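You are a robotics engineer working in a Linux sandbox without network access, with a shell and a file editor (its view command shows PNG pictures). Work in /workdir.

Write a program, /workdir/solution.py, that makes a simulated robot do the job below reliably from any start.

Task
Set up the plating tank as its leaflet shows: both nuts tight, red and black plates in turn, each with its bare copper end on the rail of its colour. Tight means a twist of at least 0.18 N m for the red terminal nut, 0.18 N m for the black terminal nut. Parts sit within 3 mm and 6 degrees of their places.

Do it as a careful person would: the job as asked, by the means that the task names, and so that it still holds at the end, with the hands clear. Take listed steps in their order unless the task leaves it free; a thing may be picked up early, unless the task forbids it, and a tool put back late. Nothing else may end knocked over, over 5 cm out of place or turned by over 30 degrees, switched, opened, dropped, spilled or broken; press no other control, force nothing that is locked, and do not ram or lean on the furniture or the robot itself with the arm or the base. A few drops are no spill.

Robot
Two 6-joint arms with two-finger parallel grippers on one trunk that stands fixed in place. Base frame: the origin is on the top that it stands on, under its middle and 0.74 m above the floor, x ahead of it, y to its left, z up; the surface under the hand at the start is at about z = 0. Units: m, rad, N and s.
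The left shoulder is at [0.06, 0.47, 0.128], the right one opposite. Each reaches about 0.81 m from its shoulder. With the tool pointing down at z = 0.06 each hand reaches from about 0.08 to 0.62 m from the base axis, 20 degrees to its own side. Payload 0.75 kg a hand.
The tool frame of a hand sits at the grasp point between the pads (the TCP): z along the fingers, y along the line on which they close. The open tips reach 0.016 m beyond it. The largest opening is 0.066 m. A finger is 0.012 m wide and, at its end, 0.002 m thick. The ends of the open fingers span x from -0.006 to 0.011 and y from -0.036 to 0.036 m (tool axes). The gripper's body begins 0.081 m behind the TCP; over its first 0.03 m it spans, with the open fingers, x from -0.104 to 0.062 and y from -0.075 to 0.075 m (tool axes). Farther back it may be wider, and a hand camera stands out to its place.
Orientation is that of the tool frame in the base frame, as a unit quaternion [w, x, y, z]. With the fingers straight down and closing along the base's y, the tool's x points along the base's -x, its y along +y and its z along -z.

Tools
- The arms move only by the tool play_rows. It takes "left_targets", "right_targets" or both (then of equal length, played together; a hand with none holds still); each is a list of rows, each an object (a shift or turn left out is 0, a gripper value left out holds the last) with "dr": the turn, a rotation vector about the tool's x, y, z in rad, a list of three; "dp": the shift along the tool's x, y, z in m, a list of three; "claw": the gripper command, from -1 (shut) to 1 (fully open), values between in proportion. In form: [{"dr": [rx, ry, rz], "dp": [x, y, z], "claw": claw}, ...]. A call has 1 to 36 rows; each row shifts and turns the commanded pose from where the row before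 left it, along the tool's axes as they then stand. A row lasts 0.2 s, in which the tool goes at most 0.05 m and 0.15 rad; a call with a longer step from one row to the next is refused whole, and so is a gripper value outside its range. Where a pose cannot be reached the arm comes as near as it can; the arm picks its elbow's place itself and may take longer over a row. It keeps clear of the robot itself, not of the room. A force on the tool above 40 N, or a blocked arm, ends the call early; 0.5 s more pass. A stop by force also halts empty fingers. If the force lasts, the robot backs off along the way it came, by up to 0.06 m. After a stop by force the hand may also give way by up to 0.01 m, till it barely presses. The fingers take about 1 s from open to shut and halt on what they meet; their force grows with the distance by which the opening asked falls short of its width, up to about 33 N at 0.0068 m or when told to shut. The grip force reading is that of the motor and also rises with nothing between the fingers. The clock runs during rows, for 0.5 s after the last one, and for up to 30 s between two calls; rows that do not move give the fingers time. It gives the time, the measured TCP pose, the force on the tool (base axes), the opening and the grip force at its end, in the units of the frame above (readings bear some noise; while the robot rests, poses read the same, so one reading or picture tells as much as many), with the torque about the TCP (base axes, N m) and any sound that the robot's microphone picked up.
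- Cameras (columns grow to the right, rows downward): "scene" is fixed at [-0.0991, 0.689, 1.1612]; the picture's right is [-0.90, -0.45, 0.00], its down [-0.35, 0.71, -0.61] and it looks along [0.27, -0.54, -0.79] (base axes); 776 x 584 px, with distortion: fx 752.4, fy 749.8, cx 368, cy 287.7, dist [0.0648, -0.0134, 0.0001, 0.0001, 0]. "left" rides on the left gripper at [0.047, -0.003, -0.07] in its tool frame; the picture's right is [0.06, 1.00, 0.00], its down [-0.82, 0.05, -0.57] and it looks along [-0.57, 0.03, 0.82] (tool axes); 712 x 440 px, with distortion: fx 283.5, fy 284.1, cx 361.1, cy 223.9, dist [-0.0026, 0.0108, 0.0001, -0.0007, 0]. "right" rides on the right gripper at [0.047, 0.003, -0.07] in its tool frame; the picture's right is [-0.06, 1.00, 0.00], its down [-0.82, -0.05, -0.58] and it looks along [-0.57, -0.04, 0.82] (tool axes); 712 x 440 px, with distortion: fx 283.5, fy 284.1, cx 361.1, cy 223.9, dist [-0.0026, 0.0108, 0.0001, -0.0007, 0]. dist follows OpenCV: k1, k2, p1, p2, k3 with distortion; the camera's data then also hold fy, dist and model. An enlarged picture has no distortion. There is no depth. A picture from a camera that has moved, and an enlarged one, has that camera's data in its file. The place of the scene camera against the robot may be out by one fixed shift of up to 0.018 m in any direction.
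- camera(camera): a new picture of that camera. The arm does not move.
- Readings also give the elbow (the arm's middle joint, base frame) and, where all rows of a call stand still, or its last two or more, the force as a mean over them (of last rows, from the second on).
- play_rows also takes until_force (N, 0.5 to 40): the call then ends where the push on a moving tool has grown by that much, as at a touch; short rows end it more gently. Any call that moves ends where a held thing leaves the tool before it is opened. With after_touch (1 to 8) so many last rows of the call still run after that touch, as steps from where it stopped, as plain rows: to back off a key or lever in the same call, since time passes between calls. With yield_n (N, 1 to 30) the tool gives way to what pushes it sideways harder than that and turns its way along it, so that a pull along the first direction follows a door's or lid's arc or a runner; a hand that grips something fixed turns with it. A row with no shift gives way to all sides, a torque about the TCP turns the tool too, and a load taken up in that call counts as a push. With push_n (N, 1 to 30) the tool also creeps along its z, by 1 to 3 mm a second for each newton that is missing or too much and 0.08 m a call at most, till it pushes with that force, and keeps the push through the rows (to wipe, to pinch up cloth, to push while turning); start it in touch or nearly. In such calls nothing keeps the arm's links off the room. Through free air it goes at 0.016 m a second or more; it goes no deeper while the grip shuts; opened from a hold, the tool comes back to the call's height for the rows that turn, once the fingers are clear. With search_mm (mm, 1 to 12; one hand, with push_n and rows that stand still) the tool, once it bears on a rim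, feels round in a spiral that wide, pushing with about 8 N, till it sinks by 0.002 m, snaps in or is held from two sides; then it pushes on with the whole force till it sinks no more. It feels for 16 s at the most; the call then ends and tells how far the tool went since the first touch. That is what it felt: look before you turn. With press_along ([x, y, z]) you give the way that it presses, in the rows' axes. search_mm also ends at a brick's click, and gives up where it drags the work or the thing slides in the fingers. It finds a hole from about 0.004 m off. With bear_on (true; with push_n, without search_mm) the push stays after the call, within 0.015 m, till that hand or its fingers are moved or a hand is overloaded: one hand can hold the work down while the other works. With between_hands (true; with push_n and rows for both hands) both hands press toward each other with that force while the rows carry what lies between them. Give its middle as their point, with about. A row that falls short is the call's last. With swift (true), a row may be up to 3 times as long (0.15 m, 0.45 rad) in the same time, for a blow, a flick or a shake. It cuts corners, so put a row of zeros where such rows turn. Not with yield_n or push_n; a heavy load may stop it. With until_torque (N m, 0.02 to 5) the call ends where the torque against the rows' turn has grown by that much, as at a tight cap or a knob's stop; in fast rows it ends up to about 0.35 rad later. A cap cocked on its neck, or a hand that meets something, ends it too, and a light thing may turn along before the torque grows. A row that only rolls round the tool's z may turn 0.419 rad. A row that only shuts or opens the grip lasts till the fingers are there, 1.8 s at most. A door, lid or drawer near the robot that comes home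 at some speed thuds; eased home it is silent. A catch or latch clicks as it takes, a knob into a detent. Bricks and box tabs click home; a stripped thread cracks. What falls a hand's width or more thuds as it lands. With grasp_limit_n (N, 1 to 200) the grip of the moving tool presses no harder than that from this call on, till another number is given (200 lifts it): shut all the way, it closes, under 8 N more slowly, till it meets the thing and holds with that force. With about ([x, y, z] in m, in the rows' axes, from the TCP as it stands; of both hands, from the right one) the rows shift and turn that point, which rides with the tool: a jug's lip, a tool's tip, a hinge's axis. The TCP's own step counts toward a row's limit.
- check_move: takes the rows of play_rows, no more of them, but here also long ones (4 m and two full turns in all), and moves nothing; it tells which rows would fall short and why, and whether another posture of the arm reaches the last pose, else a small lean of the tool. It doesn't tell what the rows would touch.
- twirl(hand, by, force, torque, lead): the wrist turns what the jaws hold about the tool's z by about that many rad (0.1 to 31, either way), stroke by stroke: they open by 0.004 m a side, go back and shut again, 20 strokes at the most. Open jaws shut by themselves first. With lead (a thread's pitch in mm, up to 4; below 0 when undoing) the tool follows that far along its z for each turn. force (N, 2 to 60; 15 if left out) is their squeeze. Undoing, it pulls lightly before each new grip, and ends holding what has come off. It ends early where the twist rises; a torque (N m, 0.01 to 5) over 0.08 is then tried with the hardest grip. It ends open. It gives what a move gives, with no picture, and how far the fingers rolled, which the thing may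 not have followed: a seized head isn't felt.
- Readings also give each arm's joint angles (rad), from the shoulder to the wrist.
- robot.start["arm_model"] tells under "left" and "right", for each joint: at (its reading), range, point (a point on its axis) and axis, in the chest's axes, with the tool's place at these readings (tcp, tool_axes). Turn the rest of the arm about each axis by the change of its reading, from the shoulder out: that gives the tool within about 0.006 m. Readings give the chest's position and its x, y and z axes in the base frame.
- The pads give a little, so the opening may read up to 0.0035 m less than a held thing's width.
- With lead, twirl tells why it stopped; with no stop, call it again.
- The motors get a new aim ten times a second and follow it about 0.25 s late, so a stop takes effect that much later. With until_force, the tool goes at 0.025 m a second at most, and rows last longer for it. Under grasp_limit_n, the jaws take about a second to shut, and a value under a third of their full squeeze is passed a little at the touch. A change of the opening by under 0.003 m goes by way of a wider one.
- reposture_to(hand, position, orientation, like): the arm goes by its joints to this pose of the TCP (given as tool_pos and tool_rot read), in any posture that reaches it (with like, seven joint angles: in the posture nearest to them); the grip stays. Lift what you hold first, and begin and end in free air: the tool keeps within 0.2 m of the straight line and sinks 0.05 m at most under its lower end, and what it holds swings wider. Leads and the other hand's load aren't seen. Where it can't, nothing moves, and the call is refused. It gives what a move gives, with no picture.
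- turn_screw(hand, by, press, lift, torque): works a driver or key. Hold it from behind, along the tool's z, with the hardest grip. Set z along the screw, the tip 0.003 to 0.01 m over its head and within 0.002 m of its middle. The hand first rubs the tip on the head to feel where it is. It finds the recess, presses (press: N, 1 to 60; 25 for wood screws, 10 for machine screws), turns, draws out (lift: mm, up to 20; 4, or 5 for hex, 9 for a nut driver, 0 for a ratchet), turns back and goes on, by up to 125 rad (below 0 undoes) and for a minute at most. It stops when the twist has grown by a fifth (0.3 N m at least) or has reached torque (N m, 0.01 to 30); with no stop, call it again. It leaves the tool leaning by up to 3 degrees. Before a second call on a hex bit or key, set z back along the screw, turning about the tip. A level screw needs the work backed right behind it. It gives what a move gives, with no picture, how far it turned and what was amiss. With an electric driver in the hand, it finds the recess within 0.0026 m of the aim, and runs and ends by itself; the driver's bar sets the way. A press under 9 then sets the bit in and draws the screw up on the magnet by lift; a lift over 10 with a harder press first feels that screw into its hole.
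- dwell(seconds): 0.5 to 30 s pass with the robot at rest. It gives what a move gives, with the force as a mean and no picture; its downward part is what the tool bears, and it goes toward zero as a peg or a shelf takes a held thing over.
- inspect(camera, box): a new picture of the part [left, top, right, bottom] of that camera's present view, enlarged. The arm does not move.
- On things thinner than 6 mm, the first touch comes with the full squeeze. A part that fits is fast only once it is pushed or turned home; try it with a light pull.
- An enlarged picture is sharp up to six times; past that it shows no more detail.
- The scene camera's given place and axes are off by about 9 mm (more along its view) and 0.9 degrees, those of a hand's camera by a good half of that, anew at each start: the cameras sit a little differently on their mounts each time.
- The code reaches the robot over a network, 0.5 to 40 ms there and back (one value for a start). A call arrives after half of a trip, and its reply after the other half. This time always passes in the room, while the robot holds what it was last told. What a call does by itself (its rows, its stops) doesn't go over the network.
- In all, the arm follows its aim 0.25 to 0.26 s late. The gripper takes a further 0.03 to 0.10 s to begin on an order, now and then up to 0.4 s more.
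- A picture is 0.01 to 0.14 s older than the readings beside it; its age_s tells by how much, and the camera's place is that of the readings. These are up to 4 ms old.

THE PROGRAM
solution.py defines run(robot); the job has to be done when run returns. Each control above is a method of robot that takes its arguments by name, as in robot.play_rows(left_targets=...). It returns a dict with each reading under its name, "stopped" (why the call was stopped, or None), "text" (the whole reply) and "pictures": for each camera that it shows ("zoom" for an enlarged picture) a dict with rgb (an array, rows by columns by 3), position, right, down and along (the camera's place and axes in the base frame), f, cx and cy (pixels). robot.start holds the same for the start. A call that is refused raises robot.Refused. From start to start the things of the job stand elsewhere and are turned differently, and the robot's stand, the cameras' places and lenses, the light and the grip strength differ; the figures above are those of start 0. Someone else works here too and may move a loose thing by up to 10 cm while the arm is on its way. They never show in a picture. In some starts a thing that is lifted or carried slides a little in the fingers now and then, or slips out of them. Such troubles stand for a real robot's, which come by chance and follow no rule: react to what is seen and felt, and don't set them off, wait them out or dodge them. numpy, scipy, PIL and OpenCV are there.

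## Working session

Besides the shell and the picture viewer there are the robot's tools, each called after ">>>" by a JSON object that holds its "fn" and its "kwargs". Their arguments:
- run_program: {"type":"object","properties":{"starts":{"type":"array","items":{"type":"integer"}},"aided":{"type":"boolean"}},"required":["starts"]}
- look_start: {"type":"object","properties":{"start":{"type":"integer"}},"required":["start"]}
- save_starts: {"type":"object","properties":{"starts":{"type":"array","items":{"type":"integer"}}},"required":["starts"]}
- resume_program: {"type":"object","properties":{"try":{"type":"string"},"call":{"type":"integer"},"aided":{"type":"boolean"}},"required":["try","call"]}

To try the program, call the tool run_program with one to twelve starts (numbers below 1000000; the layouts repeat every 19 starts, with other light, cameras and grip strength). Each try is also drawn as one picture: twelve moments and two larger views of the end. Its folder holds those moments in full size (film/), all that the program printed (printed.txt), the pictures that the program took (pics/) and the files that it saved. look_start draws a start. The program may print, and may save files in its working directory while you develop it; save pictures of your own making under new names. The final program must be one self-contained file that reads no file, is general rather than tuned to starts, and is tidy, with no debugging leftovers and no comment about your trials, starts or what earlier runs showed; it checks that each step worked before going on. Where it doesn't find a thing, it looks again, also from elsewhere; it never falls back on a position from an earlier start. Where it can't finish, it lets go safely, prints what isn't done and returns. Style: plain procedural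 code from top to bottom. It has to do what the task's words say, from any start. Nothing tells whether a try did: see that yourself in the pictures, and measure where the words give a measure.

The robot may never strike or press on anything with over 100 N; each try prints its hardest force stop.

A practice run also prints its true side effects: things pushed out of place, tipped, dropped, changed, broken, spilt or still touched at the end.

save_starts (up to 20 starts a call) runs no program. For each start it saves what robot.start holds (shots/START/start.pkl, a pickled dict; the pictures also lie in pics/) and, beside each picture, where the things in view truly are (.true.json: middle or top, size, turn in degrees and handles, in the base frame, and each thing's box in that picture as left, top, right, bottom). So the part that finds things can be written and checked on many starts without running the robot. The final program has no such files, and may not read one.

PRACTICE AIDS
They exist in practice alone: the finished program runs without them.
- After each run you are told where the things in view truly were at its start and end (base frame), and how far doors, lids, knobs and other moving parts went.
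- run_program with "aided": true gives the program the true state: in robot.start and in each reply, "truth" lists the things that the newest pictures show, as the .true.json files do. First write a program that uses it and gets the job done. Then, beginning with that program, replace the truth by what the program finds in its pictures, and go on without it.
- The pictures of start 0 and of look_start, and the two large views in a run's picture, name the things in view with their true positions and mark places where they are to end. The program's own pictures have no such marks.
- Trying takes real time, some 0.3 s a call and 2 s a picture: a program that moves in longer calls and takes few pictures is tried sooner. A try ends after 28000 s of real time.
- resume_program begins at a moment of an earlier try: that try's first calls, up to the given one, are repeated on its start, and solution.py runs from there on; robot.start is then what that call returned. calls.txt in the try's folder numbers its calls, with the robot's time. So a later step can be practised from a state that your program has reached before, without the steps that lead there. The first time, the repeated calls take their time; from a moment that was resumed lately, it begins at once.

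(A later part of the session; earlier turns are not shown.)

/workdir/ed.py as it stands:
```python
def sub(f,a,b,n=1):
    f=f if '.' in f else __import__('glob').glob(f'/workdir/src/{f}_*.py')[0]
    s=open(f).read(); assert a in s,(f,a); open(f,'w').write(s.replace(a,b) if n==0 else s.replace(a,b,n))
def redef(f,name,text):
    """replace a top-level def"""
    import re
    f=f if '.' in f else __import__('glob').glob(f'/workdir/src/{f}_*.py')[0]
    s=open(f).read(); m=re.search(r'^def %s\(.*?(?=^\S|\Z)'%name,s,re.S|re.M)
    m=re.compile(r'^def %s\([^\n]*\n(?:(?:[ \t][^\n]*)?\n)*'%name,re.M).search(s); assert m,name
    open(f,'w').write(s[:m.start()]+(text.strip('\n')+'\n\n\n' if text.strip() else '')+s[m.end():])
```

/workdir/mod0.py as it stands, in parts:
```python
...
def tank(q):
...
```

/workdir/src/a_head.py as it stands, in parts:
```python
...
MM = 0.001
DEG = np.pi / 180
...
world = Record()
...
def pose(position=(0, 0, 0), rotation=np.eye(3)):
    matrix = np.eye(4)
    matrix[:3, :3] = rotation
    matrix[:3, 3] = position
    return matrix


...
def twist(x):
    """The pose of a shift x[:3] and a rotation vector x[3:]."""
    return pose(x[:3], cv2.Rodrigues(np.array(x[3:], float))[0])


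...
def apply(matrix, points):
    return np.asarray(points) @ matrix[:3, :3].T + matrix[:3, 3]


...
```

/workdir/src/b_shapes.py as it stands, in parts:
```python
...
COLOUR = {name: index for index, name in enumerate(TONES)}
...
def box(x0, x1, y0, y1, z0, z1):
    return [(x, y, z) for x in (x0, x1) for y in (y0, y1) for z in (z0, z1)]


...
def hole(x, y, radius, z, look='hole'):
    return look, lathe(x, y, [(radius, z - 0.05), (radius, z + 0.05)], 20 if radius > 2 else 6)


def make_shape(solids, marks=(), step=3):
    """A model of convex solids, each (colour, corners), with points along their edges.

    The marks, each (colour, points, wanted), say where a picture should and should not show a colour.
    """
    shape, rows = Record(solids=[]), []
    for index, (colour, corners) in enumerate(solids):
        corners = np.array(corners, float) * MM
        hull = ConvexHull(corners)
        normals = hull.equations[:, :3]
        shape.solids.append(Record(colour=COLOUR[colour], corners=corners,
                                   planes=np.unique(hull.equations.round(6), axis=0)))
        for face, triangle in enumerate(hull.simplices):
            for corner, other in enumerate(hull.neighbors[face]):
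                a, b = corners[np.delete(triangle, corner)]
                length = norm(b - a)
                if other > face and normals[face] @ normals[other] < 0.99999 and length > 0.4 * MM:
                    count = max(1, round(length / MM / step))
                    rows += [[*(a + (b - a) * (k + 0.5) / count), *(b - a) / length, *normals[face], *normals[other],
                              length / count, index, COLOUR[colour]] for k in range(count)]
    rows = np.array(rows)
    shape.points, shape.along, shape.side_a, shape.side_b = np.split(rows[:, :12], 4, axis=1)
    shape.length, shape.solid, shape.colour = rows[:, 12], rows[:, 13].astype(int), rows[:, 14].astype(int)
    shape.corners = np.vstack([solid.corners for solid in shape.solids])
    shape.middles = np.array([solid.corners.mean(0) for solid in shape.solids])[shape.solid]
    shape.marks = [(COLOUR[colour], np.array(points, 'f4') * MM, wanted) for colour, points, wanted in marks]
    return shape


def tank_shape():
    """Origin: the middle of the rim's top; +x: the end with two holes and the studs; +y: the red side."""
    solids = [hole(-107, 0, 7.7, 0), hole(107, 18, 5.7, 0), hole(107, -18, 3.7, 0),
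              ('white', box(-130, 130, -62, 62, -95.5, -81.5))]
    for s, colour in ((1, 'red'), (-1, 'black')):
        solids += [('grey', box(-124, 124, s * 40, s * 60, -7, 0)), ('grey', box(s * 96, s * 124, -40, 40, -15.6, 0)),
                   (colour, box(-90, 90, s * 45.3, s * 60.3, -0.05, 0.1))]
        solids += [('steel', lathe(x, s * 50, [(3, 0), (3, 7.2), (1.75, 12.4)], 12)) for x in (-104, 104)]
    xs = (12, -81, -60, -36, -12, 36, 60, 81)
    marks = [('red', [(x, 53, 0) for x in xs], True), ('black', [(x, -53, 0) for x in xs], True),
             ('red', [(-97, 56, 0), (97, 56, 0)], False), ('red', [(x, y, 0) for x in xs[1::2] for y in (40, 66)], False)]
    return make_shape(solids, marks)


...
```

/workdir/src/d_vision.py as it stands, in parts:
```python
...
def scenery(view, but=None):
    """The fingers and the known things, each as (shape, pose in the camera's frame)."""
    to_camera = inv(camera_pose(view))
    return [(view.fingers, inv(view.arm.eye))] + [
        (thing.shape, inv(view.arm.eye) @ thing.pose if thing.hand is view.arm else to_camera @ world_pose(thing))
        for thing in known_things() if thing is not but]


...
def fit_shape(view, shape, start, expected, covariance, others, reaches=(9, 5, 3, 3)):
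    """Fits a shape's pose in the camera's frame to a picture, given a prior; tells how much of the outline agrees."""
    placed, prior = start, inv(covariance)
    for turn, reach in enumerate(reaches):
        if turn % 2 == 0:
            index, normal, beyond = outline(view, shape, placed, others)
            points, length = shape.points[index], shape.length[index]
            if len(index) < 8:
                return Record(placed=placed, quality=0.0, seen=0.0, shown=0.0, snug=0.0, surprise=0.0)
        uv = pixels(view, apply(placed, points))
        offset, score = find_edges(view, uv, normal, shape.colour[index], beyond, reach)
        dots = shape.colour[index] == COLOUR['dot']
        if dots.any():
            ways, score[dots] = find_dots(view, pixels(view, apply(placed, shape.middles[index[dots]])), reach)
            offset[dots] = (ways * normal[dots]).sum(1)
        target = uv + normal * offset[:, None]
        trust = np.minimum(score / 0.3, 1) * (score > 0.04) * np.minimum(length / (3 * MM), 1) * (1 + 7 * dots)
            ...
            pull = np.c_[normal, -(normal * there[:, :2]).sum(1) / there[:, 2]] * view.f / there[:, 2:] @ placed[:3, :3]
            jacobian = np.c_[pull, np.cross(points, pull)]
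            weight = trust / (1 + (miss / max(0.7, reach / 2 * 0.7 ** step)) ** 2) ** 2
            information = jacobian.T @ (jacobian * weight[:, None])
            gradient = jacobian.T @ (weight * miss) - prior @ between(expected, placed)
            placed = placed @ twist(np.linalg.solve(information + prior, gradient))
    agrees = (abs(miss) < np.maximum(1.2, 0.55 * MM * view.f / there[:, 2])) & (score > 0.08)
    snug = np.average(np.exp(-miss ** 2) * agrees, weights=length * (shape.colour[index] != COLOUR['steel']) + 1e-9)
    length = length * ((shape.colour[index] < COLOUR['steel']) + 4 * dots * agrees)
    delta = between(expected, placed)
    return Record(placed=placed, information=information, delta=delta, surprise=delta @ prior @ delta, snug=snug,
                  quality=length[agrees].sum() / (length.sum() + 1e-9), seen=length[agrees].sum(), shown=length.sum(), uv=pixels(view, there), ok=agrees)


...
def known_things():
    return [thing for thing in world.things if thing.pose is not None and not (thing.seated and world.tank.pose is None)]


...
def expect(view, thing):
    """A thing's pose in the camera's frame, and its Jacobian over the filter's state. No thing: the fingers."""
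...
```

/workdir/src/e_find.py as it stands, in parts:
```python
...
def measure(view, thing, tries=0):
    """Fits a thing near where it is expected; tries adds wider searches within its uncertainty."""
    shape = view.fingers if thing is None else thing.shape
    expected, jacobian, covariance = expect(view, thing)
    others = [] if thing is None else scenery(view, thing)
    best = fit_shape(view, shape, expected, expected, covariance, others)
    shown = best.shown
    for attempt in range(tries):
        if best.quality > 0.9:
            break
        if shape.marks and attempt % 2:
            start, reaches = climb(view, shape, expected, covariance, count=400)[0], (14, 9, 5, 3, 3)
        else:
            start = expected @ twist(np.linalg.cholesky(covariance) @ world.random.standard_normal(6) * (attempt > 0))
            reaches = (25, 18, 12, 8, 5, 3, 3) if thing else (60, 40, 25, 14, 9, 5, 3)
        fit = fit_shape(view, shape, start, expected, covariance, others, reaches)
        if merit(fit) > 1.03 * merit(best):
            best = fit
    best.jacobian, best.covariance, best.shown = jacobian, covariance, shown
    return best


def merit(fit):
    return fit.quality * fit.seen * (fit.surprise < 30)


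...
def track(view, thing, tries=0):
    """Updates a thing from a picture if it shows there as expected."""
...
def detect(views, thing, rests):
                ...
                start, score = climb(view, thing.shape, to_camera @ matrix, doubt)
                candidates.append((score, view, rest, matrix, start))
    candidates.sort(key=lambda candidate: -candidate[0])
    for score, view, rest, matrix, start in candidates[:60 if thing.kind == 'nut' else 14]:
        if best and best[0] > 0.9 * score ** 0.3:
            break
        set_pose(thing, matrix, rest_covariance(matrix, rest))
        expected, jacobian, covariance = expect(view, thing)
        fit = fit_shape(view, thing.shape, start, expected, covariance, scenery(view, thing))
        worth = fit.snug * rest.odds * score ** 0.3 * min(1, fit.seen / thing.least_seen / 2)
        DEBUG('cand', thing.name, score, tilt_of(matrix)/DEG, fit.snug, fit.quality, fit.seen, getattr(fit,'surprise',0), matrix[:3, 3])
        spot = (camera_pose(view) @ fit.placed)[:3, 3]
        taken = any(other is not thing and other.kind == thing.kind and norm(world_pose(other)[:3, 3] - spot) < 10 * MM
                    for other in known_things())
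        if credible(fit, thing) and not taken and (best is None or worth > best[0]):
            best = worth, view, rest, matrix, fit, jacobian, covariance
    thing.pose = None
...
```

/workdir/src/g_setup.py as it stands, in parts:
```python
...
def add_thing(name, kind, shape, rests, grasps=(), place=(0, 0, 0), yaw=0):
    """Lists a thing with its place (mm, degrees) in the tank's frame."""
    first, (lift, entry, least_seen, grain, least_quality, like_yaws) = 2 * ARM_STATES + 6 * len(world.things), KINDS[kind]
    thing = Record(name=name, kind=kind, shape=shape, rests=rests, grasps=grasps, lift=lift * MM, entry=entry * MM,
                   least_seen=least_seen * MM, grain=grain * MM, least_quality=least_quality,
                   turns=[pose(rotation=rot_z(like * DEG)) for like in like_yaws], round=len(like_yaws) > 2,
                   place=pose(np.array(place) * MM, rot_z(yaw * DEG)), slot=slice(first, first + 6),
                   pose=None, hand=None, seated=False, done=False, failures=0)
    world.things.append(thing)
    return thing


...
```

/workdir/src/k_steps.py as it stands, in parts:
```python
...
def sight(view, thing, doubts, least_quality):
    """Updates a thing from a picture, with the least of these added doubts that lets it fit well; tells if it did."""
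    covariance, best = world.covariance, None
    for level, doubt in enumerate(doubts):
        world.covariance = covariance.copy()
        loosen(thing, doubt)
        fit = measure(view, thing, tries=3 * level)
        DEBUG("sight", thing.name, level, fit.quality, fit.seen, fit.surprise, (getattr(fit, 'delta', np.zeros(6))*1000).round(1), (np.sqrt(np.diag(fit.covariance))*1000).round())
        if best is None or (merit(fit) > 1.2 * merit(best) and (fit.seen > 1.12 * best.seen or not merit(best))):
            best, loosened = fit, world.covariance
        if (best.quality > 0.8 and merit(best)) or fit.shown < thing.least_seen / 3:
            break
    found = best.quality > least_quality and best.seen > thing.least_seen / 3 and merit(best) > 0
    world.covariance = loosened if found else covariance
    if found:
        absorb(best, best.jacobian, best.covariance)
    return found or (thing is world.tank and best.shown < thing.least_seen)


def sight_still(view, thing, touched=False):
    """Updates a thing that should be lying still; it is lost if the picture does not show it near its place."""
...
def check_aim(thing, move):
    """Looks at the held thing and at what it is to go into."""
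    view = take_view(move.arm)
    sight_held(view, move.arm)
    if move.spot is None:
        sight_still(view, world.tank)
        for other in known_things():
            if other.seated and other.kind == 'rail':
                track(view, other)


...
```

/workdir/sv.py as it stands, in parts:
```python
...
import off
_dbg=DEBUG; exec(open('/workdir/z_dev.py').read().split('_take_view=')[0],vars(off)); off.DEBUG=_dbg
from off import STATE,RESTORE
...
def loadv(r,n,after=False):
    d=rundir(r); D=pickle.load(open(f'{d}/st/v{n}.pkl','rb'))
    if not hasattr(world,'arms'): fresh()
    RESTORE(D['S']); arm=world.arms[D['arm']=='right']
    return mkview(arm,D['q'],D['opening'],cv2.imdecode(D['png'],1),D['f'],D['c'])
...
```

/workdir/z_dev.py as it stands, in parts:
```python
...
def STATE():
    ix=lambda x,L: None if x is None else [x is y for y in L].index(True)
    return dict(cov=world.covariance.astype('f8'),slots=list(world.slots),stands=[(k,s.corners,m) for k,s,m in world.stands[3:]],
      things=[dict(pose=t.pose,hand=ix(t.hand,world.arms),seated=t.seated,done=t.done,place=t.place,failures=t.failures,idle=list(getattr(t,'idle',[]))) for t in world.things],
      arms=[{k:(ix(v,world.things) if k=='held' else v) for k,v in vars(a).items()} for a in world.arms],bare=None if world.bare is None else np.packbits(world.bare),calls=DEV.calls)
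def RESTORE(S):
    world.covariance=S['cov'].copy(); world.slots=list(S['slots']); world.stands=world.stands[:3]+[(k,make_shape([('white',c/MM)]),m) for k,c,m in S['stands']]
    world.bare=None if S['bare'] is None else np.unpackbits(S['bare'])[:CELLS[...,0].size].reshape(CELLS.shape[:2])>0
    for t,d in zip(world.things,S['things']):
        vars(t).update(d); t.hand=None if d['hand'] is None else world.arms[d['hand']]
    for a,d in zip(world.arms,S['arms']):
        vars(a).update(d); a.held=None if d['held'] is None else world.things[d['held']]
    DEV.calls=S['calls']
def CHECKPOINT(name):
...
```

View /workdir/v/a.png

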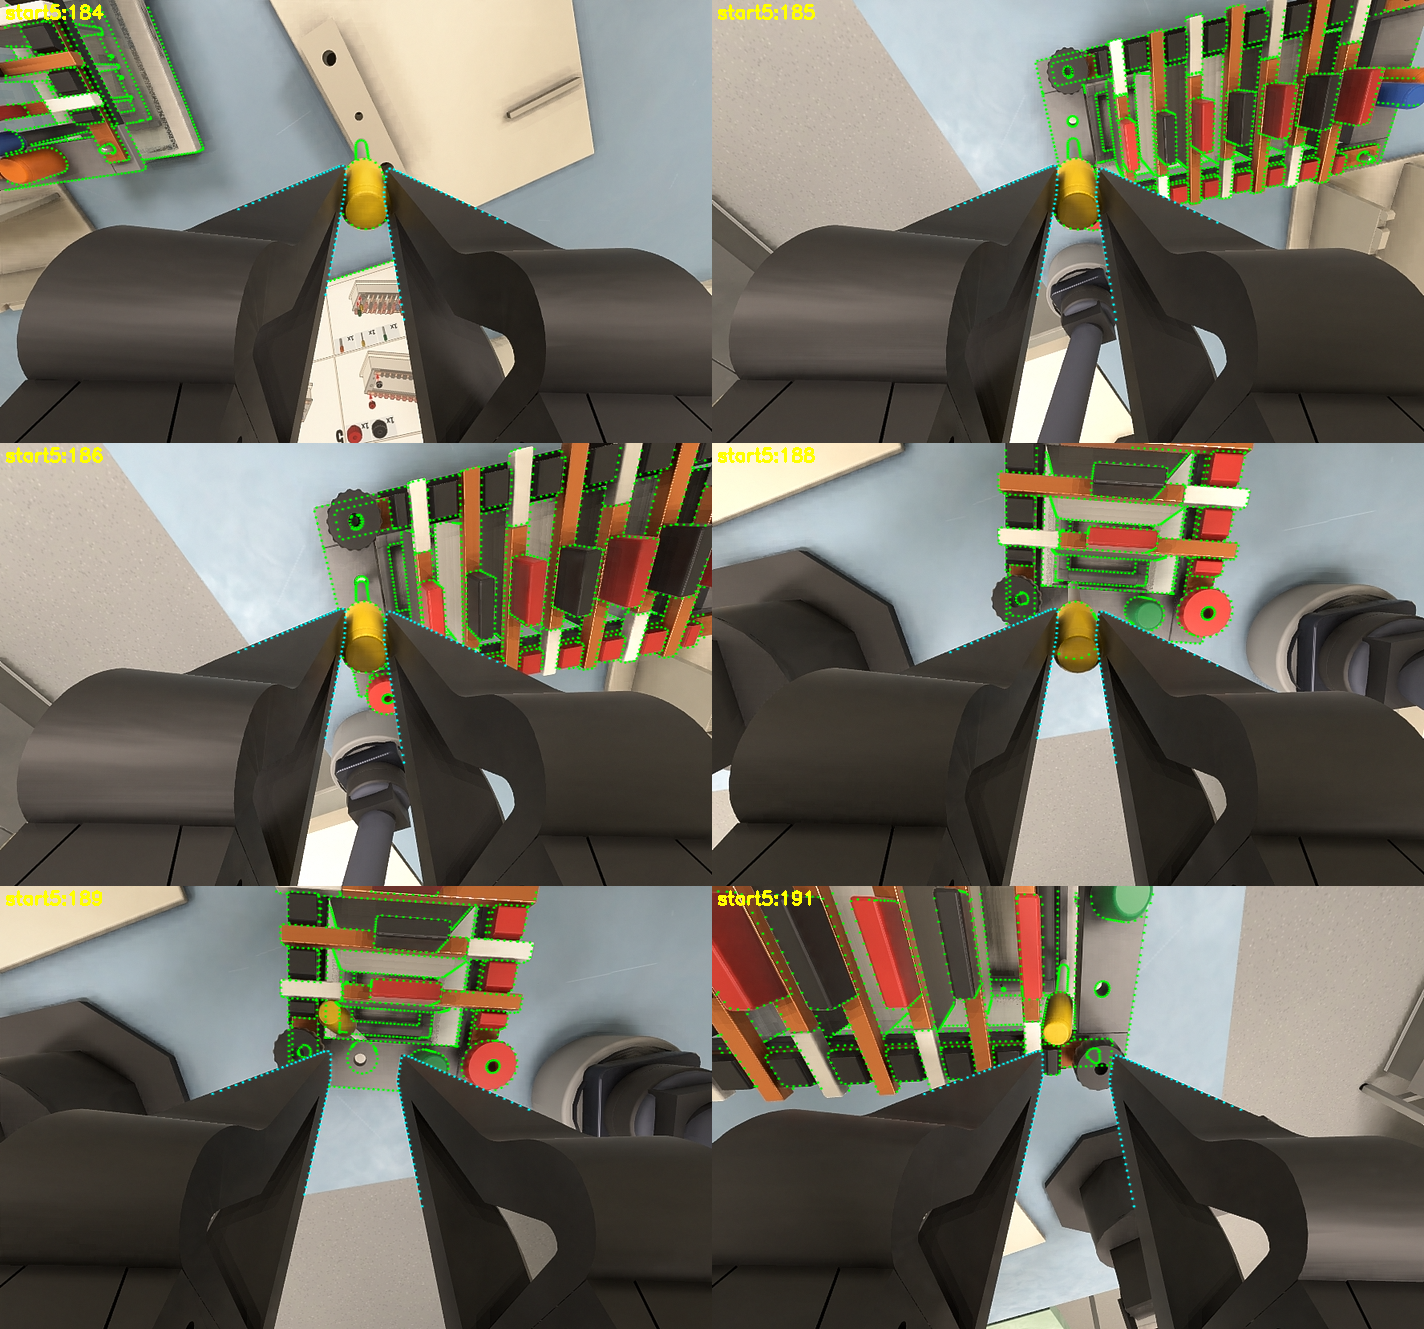

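```bash
cd /workdir; export OMP_NUM_THREADS=1 OPENBLAS_NUM_THREADS=1; cat t23.py; cat off.py | head -60; grep -n "^view" runs/021_start5/debug.txt | sed -n '166,184p' | cut -c1-80
```

```text
# python t23.py run:n:name ... : fit at tight prior, show agreeing (green) and failing (red) points, zoomed on the thing
from sv import *
ims=[]
for a in sys.argv[1:]:
    r,n,name=a.split(':'); v=loadv('runs/'+r,int(n)); t=named(name)
    loosen(t,spread(0.5,0.4)); f=measure(v,t,tries=2)
    lo=np.maximum(f.uv.min(0)-15,0).astype(int); hi=np.minimum(f.uv.max(0)+15,v.size).astype(int)
    z=min(700/(hi-lo)[0],460/(hi-lo)[1],5)
    im=cv2.resize(np.ascontiguousarray(v.image[lo[1]:hi[1],lo[0]:hi[0],::-1].astype('u1')),None,fx=z,fy=z,interpolation=cv2.INTER_CUBIC)
    for u,ok in zip((f.uv-lo+.5)*z,f.ok): cv2.circle(im,(int(u[0]*16-8),int(u[1]*16-8)),16,(0,255,0) if ok else (255,0,255),-1,cv2.LINE_AA,4)
    cv2.putText(im,f'{r[-6:]}:{n} q{f.quality:.2f}',(5,18),0,.6,(0,255,255),2); ims.append(cv2.copyMakeBorder(im,0,max(0,461-im.shape[0]),0,max(0,701-im.shape[1]),0)[:461,:701])
sheet(ims,cols=2)
# offline harness
import pickle,sys,time,glob,numpy as np
np.set_printoptions(precision=4, suppress=True, linewidth=200)
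VERB=set()
def DEBUG(tag,*a):
    if tag in VERB: print(tag,*[np.round(x,3) if not isinstance(x,str) else x for x in a])
for f in sorted(glob.glob('/workdir/src/[a-y]_*.py')): exec(compile(open(f).read(),f,'exec'))
from dev import truth
from scipy.spatial.transform import Rotation as Rot
TN={'tank':'plating tank','sparger':'air sparger','red rail':'red bus rail','black rail':'black bus rail','red nut':'red terminal nut','black nut':'black terminal nut','heater':'immersion heater','probe':'reference probe','thermometer':'stem thermometer'}
MID={'tank':[0,0,-.0415],'sparger':[0,0,.061],'rail':[0,0,.0065],'nut':[0,0,.0085],'probe':[0,0,.045],'plate':[0,0,-.0208]}
def truths(s):
    import re
    return TR[s%19]
def middle(t): return apply(world_pose(t),MID[t.kind])
def terr(t,T):
    n=TN.get(t.name) or ('anode plate' if 'red' in t.name else 'cathode plate')
    c=[np.array(x['centre']) for x in T if x['name']==n]
    if t.pose is None: return 'MISSING'
    if not c: return 'notruth'
    e=min((middle(t)-x for x in c),key=norm)*1000
    return '%d,%d,%d'%tuple(e.round())
def mkview(arm,q,opening,im,f,c): return Record(arm=arm,q=q,image=im.astype('f4'),size=np.array(im.shape[1::-1]),f=f,centre=np.array(c),maps={},fingers=make_shape(finger_solids(opening/MM),step=2))
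def load_new(d):
    D=pickle.load(open(d+'/data.pkl','rb')); set_up(Record(start=D['start']))
    return [mkview(world.arms[v[0]=='right'],*v[1:]) for v in D['views']]
def load_survey(s):
    D=pickle.load(open(f'/workdir/survey/{s}.pkl','rb'))
    L=pickle.load(open(glob.glob(f'/workdir/runs/01[01]_start{s}/log.pkl')[0],'rb'))
    set_up(Record(start=L[0][2])); V=[]
    for h,tag,p,r in D:
        arm=world.arms[h=='right']; arm.opening=r[h+'_gripper_width']; axes=np.array([p['right'],p['down'],p['along']]).T; V.append(mkview(arm,nominal_joints(arm,pose(p['position'],cv2.Rodrigues(cv2.Rodrigues(axes)[0])[0])@inv(arm.eye)),arm.opening,p['rgb'],p['f'],(p['cx'],p['cy'])))
    return V
def overlay(view,things=None,z=1):
    im=np.ascontiguousarray(view.image[:,:,::-1].astype('u1')); im=cv2.resize(im,None,fx=z,fy=z,interpolation=cv2.INTER_CUBIC)
    for t in [None]+[t for t in (things or world.things) if t.pose is not None and (t.hand is None or t.hand is view.arm)]:
        sh=view.fingers if t is None else t.shape; M=expect(view,t)[0]; i=outline(view,sh,M,scenery(view,t) if t else [])[0]
        for u in pixels(view,apply(M,sh.points[i])): cv2.circle(im,(int((u[0]+.5)*z*16-8),int((u[1]+.5)*z*16-8)),10,(0,255,0) if t else (255,255,0),-1,cv2.LINE_AA,4)
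    return im
def sheet(ims,out='v/a.png',cols=3):
    ims=list(ims)
    while len(ims)%cols: ims.append(ims[0]*0)
    cv2.imwrite(out,np.vstack([np.hstack(ims[i:i+cols]) for i in range(0,len(ims),cols)]))
2428:view 166 left call 1501 [121.4 166.7 179.4]
2436:view 167 left call 1505 [397.8 361.6 179.2]
2440:view 168 left call 1507 [397.  357.5 150.8]
2445:view 169 left call 1510 [397.6 357.2 121.2]
2465:view 170 left call 1522 [397.1 359.2 236.4]
2469:view 171 left call 1525 [275.3 125.5 236.6]
2481:view 172 left call 1529 [277.2 127.9 188.9]
2531:view 173 left call 1553 [277.6 127.9 179.9]
2539:view 174 left call 1558 [294.6 344.7 180.2]
2543:view 175 left call 1560 [295.3 344.8 149.3]
2547:view 176 left call 1562 [295.6 344.8 119.4]
2567:view 177 left call 1574 [295.8 345.3 236. ]
2571:view 178 left call 1576 [ 62.8 158.  233.2]
2580:view 179 left call 1579 [ 64.3 159.3 185.4]
2629:view 180 left call 1603 [ 64.8 159.1 177.2]
2637:view 181 left call 1607 [345.7 353.2 180. ]
2641:view 182 left call 1609 [345.3 351.3 149.9]
2645:view 183 left call 1611 [345.1 351.1 119.7]
2665:view 184 left call 1623 [345.1 349.9 236.8]
```

```bash
cd /workdir; export OMP_NUM_THREADS=1 OPENBLAS_NUM_THREADS=1; python t23.py 021_start5:170:heater 021_start5:172:heater 021_start5:177:probe 021_start5:179:probe 021_start5:184:thermometer 021_start5:186:thermometer
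```

```text
(no output)
```

View /workdir/v/a.png

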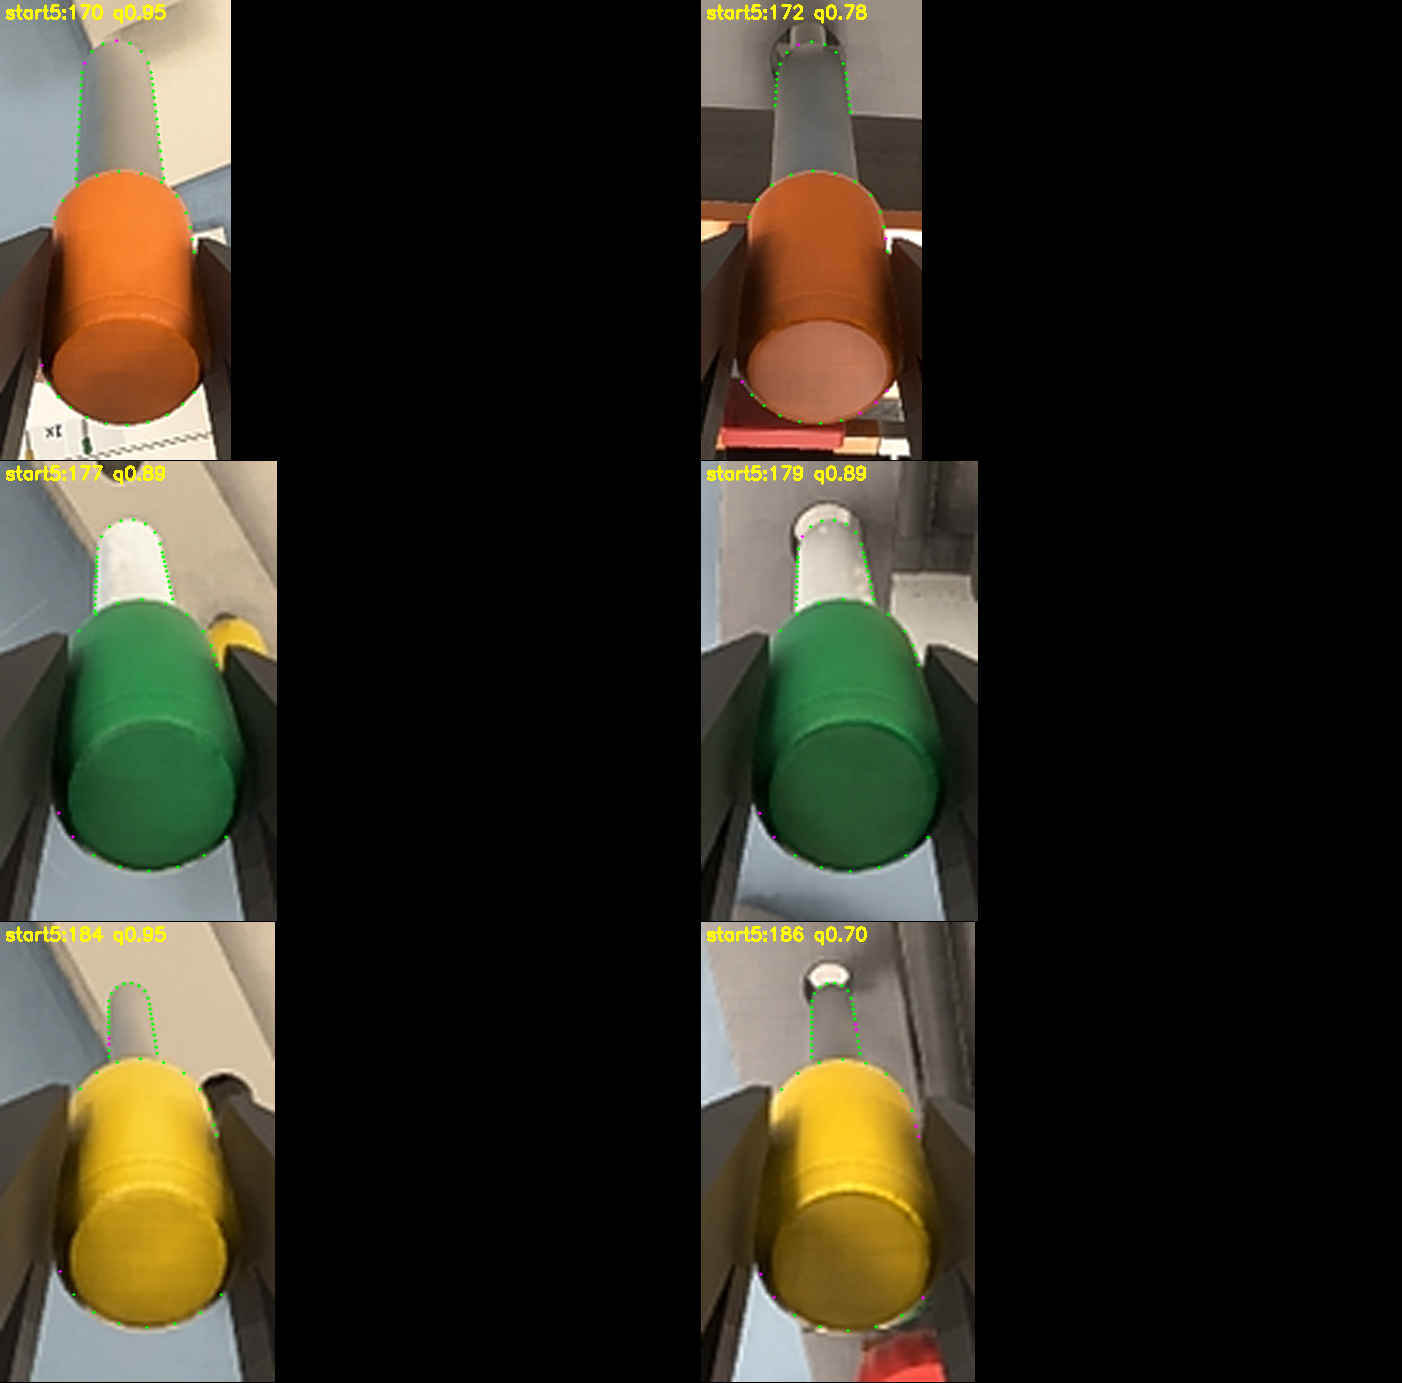

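```bash
cd /workdir; export OMP_NUM_THREADS=1 OPENBLAS_NUM_THREADS=1; rm -rf src_ctx5; cp -r src src_ctx5
cat > /tmp/e1.py <<'EOF'
import sys; sys.path.insert(0,'/workdir')
from ed import *
# composite tank
sub('b',"    shape, rows = Record(solids=[]), []","    shape, rows = Record(solids=[], source=solids), []")
sub('b','''def tank_shape():
    """Origin: the middle of the rim's top; +x: the end with two holes and the studs; +y: the red side."""
    solids = [hole(-107, 0, 7.7, 0), hole(107, 18, 5.7, 0), hole(107, -18, 3.7, 0),
              ('white', box(-130, 130, -62, 62, -95.5, -81.5))]
''','''def tank_shape(parts=()):
    """Origin: the middle of the rim's top; +x: the end with two holes and the nuts; +y: the red side."""
    solids = [hole(-107, 0, 7.7, 0), hole(107, 18, 5.7, 0), hole(107, -18, 3.7, 0),
              ('white', box(-130, 130, -62, 62, -95.5, -81.5))]
    solids += [('blind' if colour == 'grey' else colour, apply(part.pose, np.array(corners) * MM) / MM)
               for part in parts for colour, corners in part.shape.source if colour != 'dot']
''')
sub('g',"thing = Record(name=name, kind=kind, shape=shape, rests","thing = Record(name=name, kind=kind, shape=shape, model=shape, rests")
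sub('g',"pose=None, hand=None, seated=False, done=False, failures=0)","pose=None, origin=None, hand=None, seated=False, done=False, failures=0)")
sub('d','''    """The fingers and the known things, each as (shape, pose in the camera's frame)."""''','''    """The fingers and the known things that are not in a thing's own model: each (shape, pose in the camera's frame)."""''')
sub('d',"for thing in known_things() if thing is not but]","for thing in known_things() if thing is not but and not (thing.done and but is world.tank)]")
sub('e',"shape = view.fingers if thing is None else thing.shape","shape = view.fingers if thing is None else thing.model")
sub('e',"fit = fit_shape(view, thing.shape, start, expected, covariance, scenery(view, thing))","fit = fit_shape(view, thing.model, start, expected, covariance, scenery(view, thing))")
# support
sub('d',"quality=0.0, seen=0.0, shown=0.0, snug=0.0, surprise=0.0)","quality=0.0, seen=0.0, support=0.0, shown=0.0, snug=0.0, surprise=0.0)")
sub('d',"    length = length * ((shape.colour[index] < COLOUR['steel']) + 4 * dots * agrees)\n","    support = (length * (1 + 3 * dots))[agrees].sum()\n    length = length * ((shape.colour[index] < COLOUR['steel']) + 4 * dots * agrees)\n")
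sub('d',"surprise=delta @ prior @ delta, snug=snug,","surprise=delta @ prior @ delta, snug=snug, support=support,")
sub('e',"return fit.quality * fit.seen * (fit.surprise < 30)","return fit.quality * fit.support * (fit.surprise < 30)")
sub('k',"if best is None or (merit(fit) > 1.2 * merit(best) and (fit.seen > 1.12 * best.seen or not merit(best))):","if best is None or not merit(best) or (merit(fit) > 1.2 * merit(best) and fit.support > 1.1 * best.support\n                                                 and fit.quality > best.quality + 0.08):")
sub('k','''        sight_still(view, world.tank)
        for other in known_things():
            if other.seated and other.kind == 'rail':
                track(view, other)
''','''        sight_still(view, world.tank)
''')
sub('z_dev.py',"    DEV.calls=S['calls']","    DEV.calls=S['calls']; key=tuple(t.name for t in world.things if t.done)\n    if key!=getattr(world,'mkey',None) or True: world.tank.model=tank_shape([t for t in world.things if t.done]); world.mkey=key")
sub('z_dev.py',"place=t.place,failures","place=t.place,origin=t.origin,failures")
EOF
python /tmp/e1.py
cat > t26.py <<'EOF'
# python t26.py run n... : displace the tank estimate and see what sight_still makes of it
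from sv import *
rng=np.random.default_rng(1)
run=sys.argv[1]
for n in sys.argv[2:]:
    out=[]
    v=loadv('runs/'+run,int(n)); S=STATE(); 
    def reset():
        world.covariance=S['cov'].copy()
        for t,d in zip(world.things,S['things']): t.pose=d['pose']
        for a,d in zip(world.arms,S['arms']): a.offset,a.base,a.eye=d['offset'],d['base'],d['eye']
    t0=time.time(); sight_still(v,world.tank); dt=time.time()-t0; ref=expect(v,world.tank)[0]; f=measure(v,world.tank); q0=f.quality
    for d in (2,4,8,12,24,40):
        reset(); a=rng.uniform(0,6.28); world.tank.pose=world.tank.pose@twist([d*MM*np.cos(a),d*MM*np.sin(a),0,0,0,rng.normal()*d*0.15*DEG])
        try:
            sight_still(v,world.tank); P=np.array([[.1,.05,0],[-.1,-.05,0]]); e=norm(apply(expect(v,world.tank)[0],P)-apply(ref,P),axis=1).max()/MM
            out.append(f'{e:.1f}/q{measure(v,world.tank).quality:.2f}')
        except Trouble: out.append('lost')
    print(n,f'q{q0:.2f} seen {f.seen:.2f} {dt:.1f}s',*out,flush=True)
EOF
python t26.py 021_start5 57 63 65 66 118 119 121 150 152 171 172 179 186 2>&1 | tail -15
```

```text
57 q0.89 seen 0.89 0.0s 1.2/q0.90 0.2/q0.89 0.3/q0.90 0.2/q0.89 24.2/q0.72 lost
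63 q0.91 seen 0.80 0.0s 1.0/q0.91 0.3/q0.92 0.5/q0.91 lost lost lost
65 q0.88 seen 0.77 0.0s 1.6/q0.89 1.1/q0.89 0.8/q0.89 1.0/q0.89 lost lost
66 q0.89 seen 0.82 0.6s 0.3/q0.88 0.1/q0.89 0.2/q0.88 lost 24.1/q0.71 lost
118 q0.81 seen 0.29 0.0s 3.7/q0.93 2.5/q0.81 4.0/q0.93 3.3/q0.94 23.6/q0.42 lost
119 q0.80 seen 1.56 0.0s 0.2/q0.80 1.1/q0.79 0.5/q0.80 0.9/q0.79 0.5/q0.80 lost
121 q0.79 seen 1.14 0.8s 1.0/q0.81 0.1/q0.79 0.5/q0.80 0.2/q0.79 lost lost
150 q0.00 seen 0.00 0.0s 2.1/q0.00 4.0/q0.00 9.1/q0.00 12.6/q0.00 24.8/q0.00 62.1/q0.00
152 q0.00 seen 0.00 0.0s 2.0/q0.00 4.3/q0.00 9.7/q0.00 13.0/q0.00 26.7/q0.00 54.6/q0.00
171 q0.62 seen 1.32 1.1s 0.6/q0.62 1.2/q0.62 0.8/q0.63 1.0/q0.62 lost lost
172 q0.74 seen 1.52 1.2s 1.4/q0.74 0.5/q0.75 0.8/q0.75 0.5/q0.74 lost lost
179 q0.65 seen 1.71 1.2s 1.1/q0.65 0.3/q0.65 0.6/q0.65 0.3/q0.65 lost lost
186 q0.68 seen 1.82 1.2s 1.2/q0.69 0.8/q0.68 0.4/q0.68 0.6/q0.68 1.0/q0.69 lost
```

```bash
cd /workdir; export OMP_NUM_THREADS=1 OPENBLAS_NUM_THREADS=1; python t23.py 021_start5:171:tank 021_start5:179:tank 021_start5:118:tank 021_start5:121:tank
```

```text
(no output)
```

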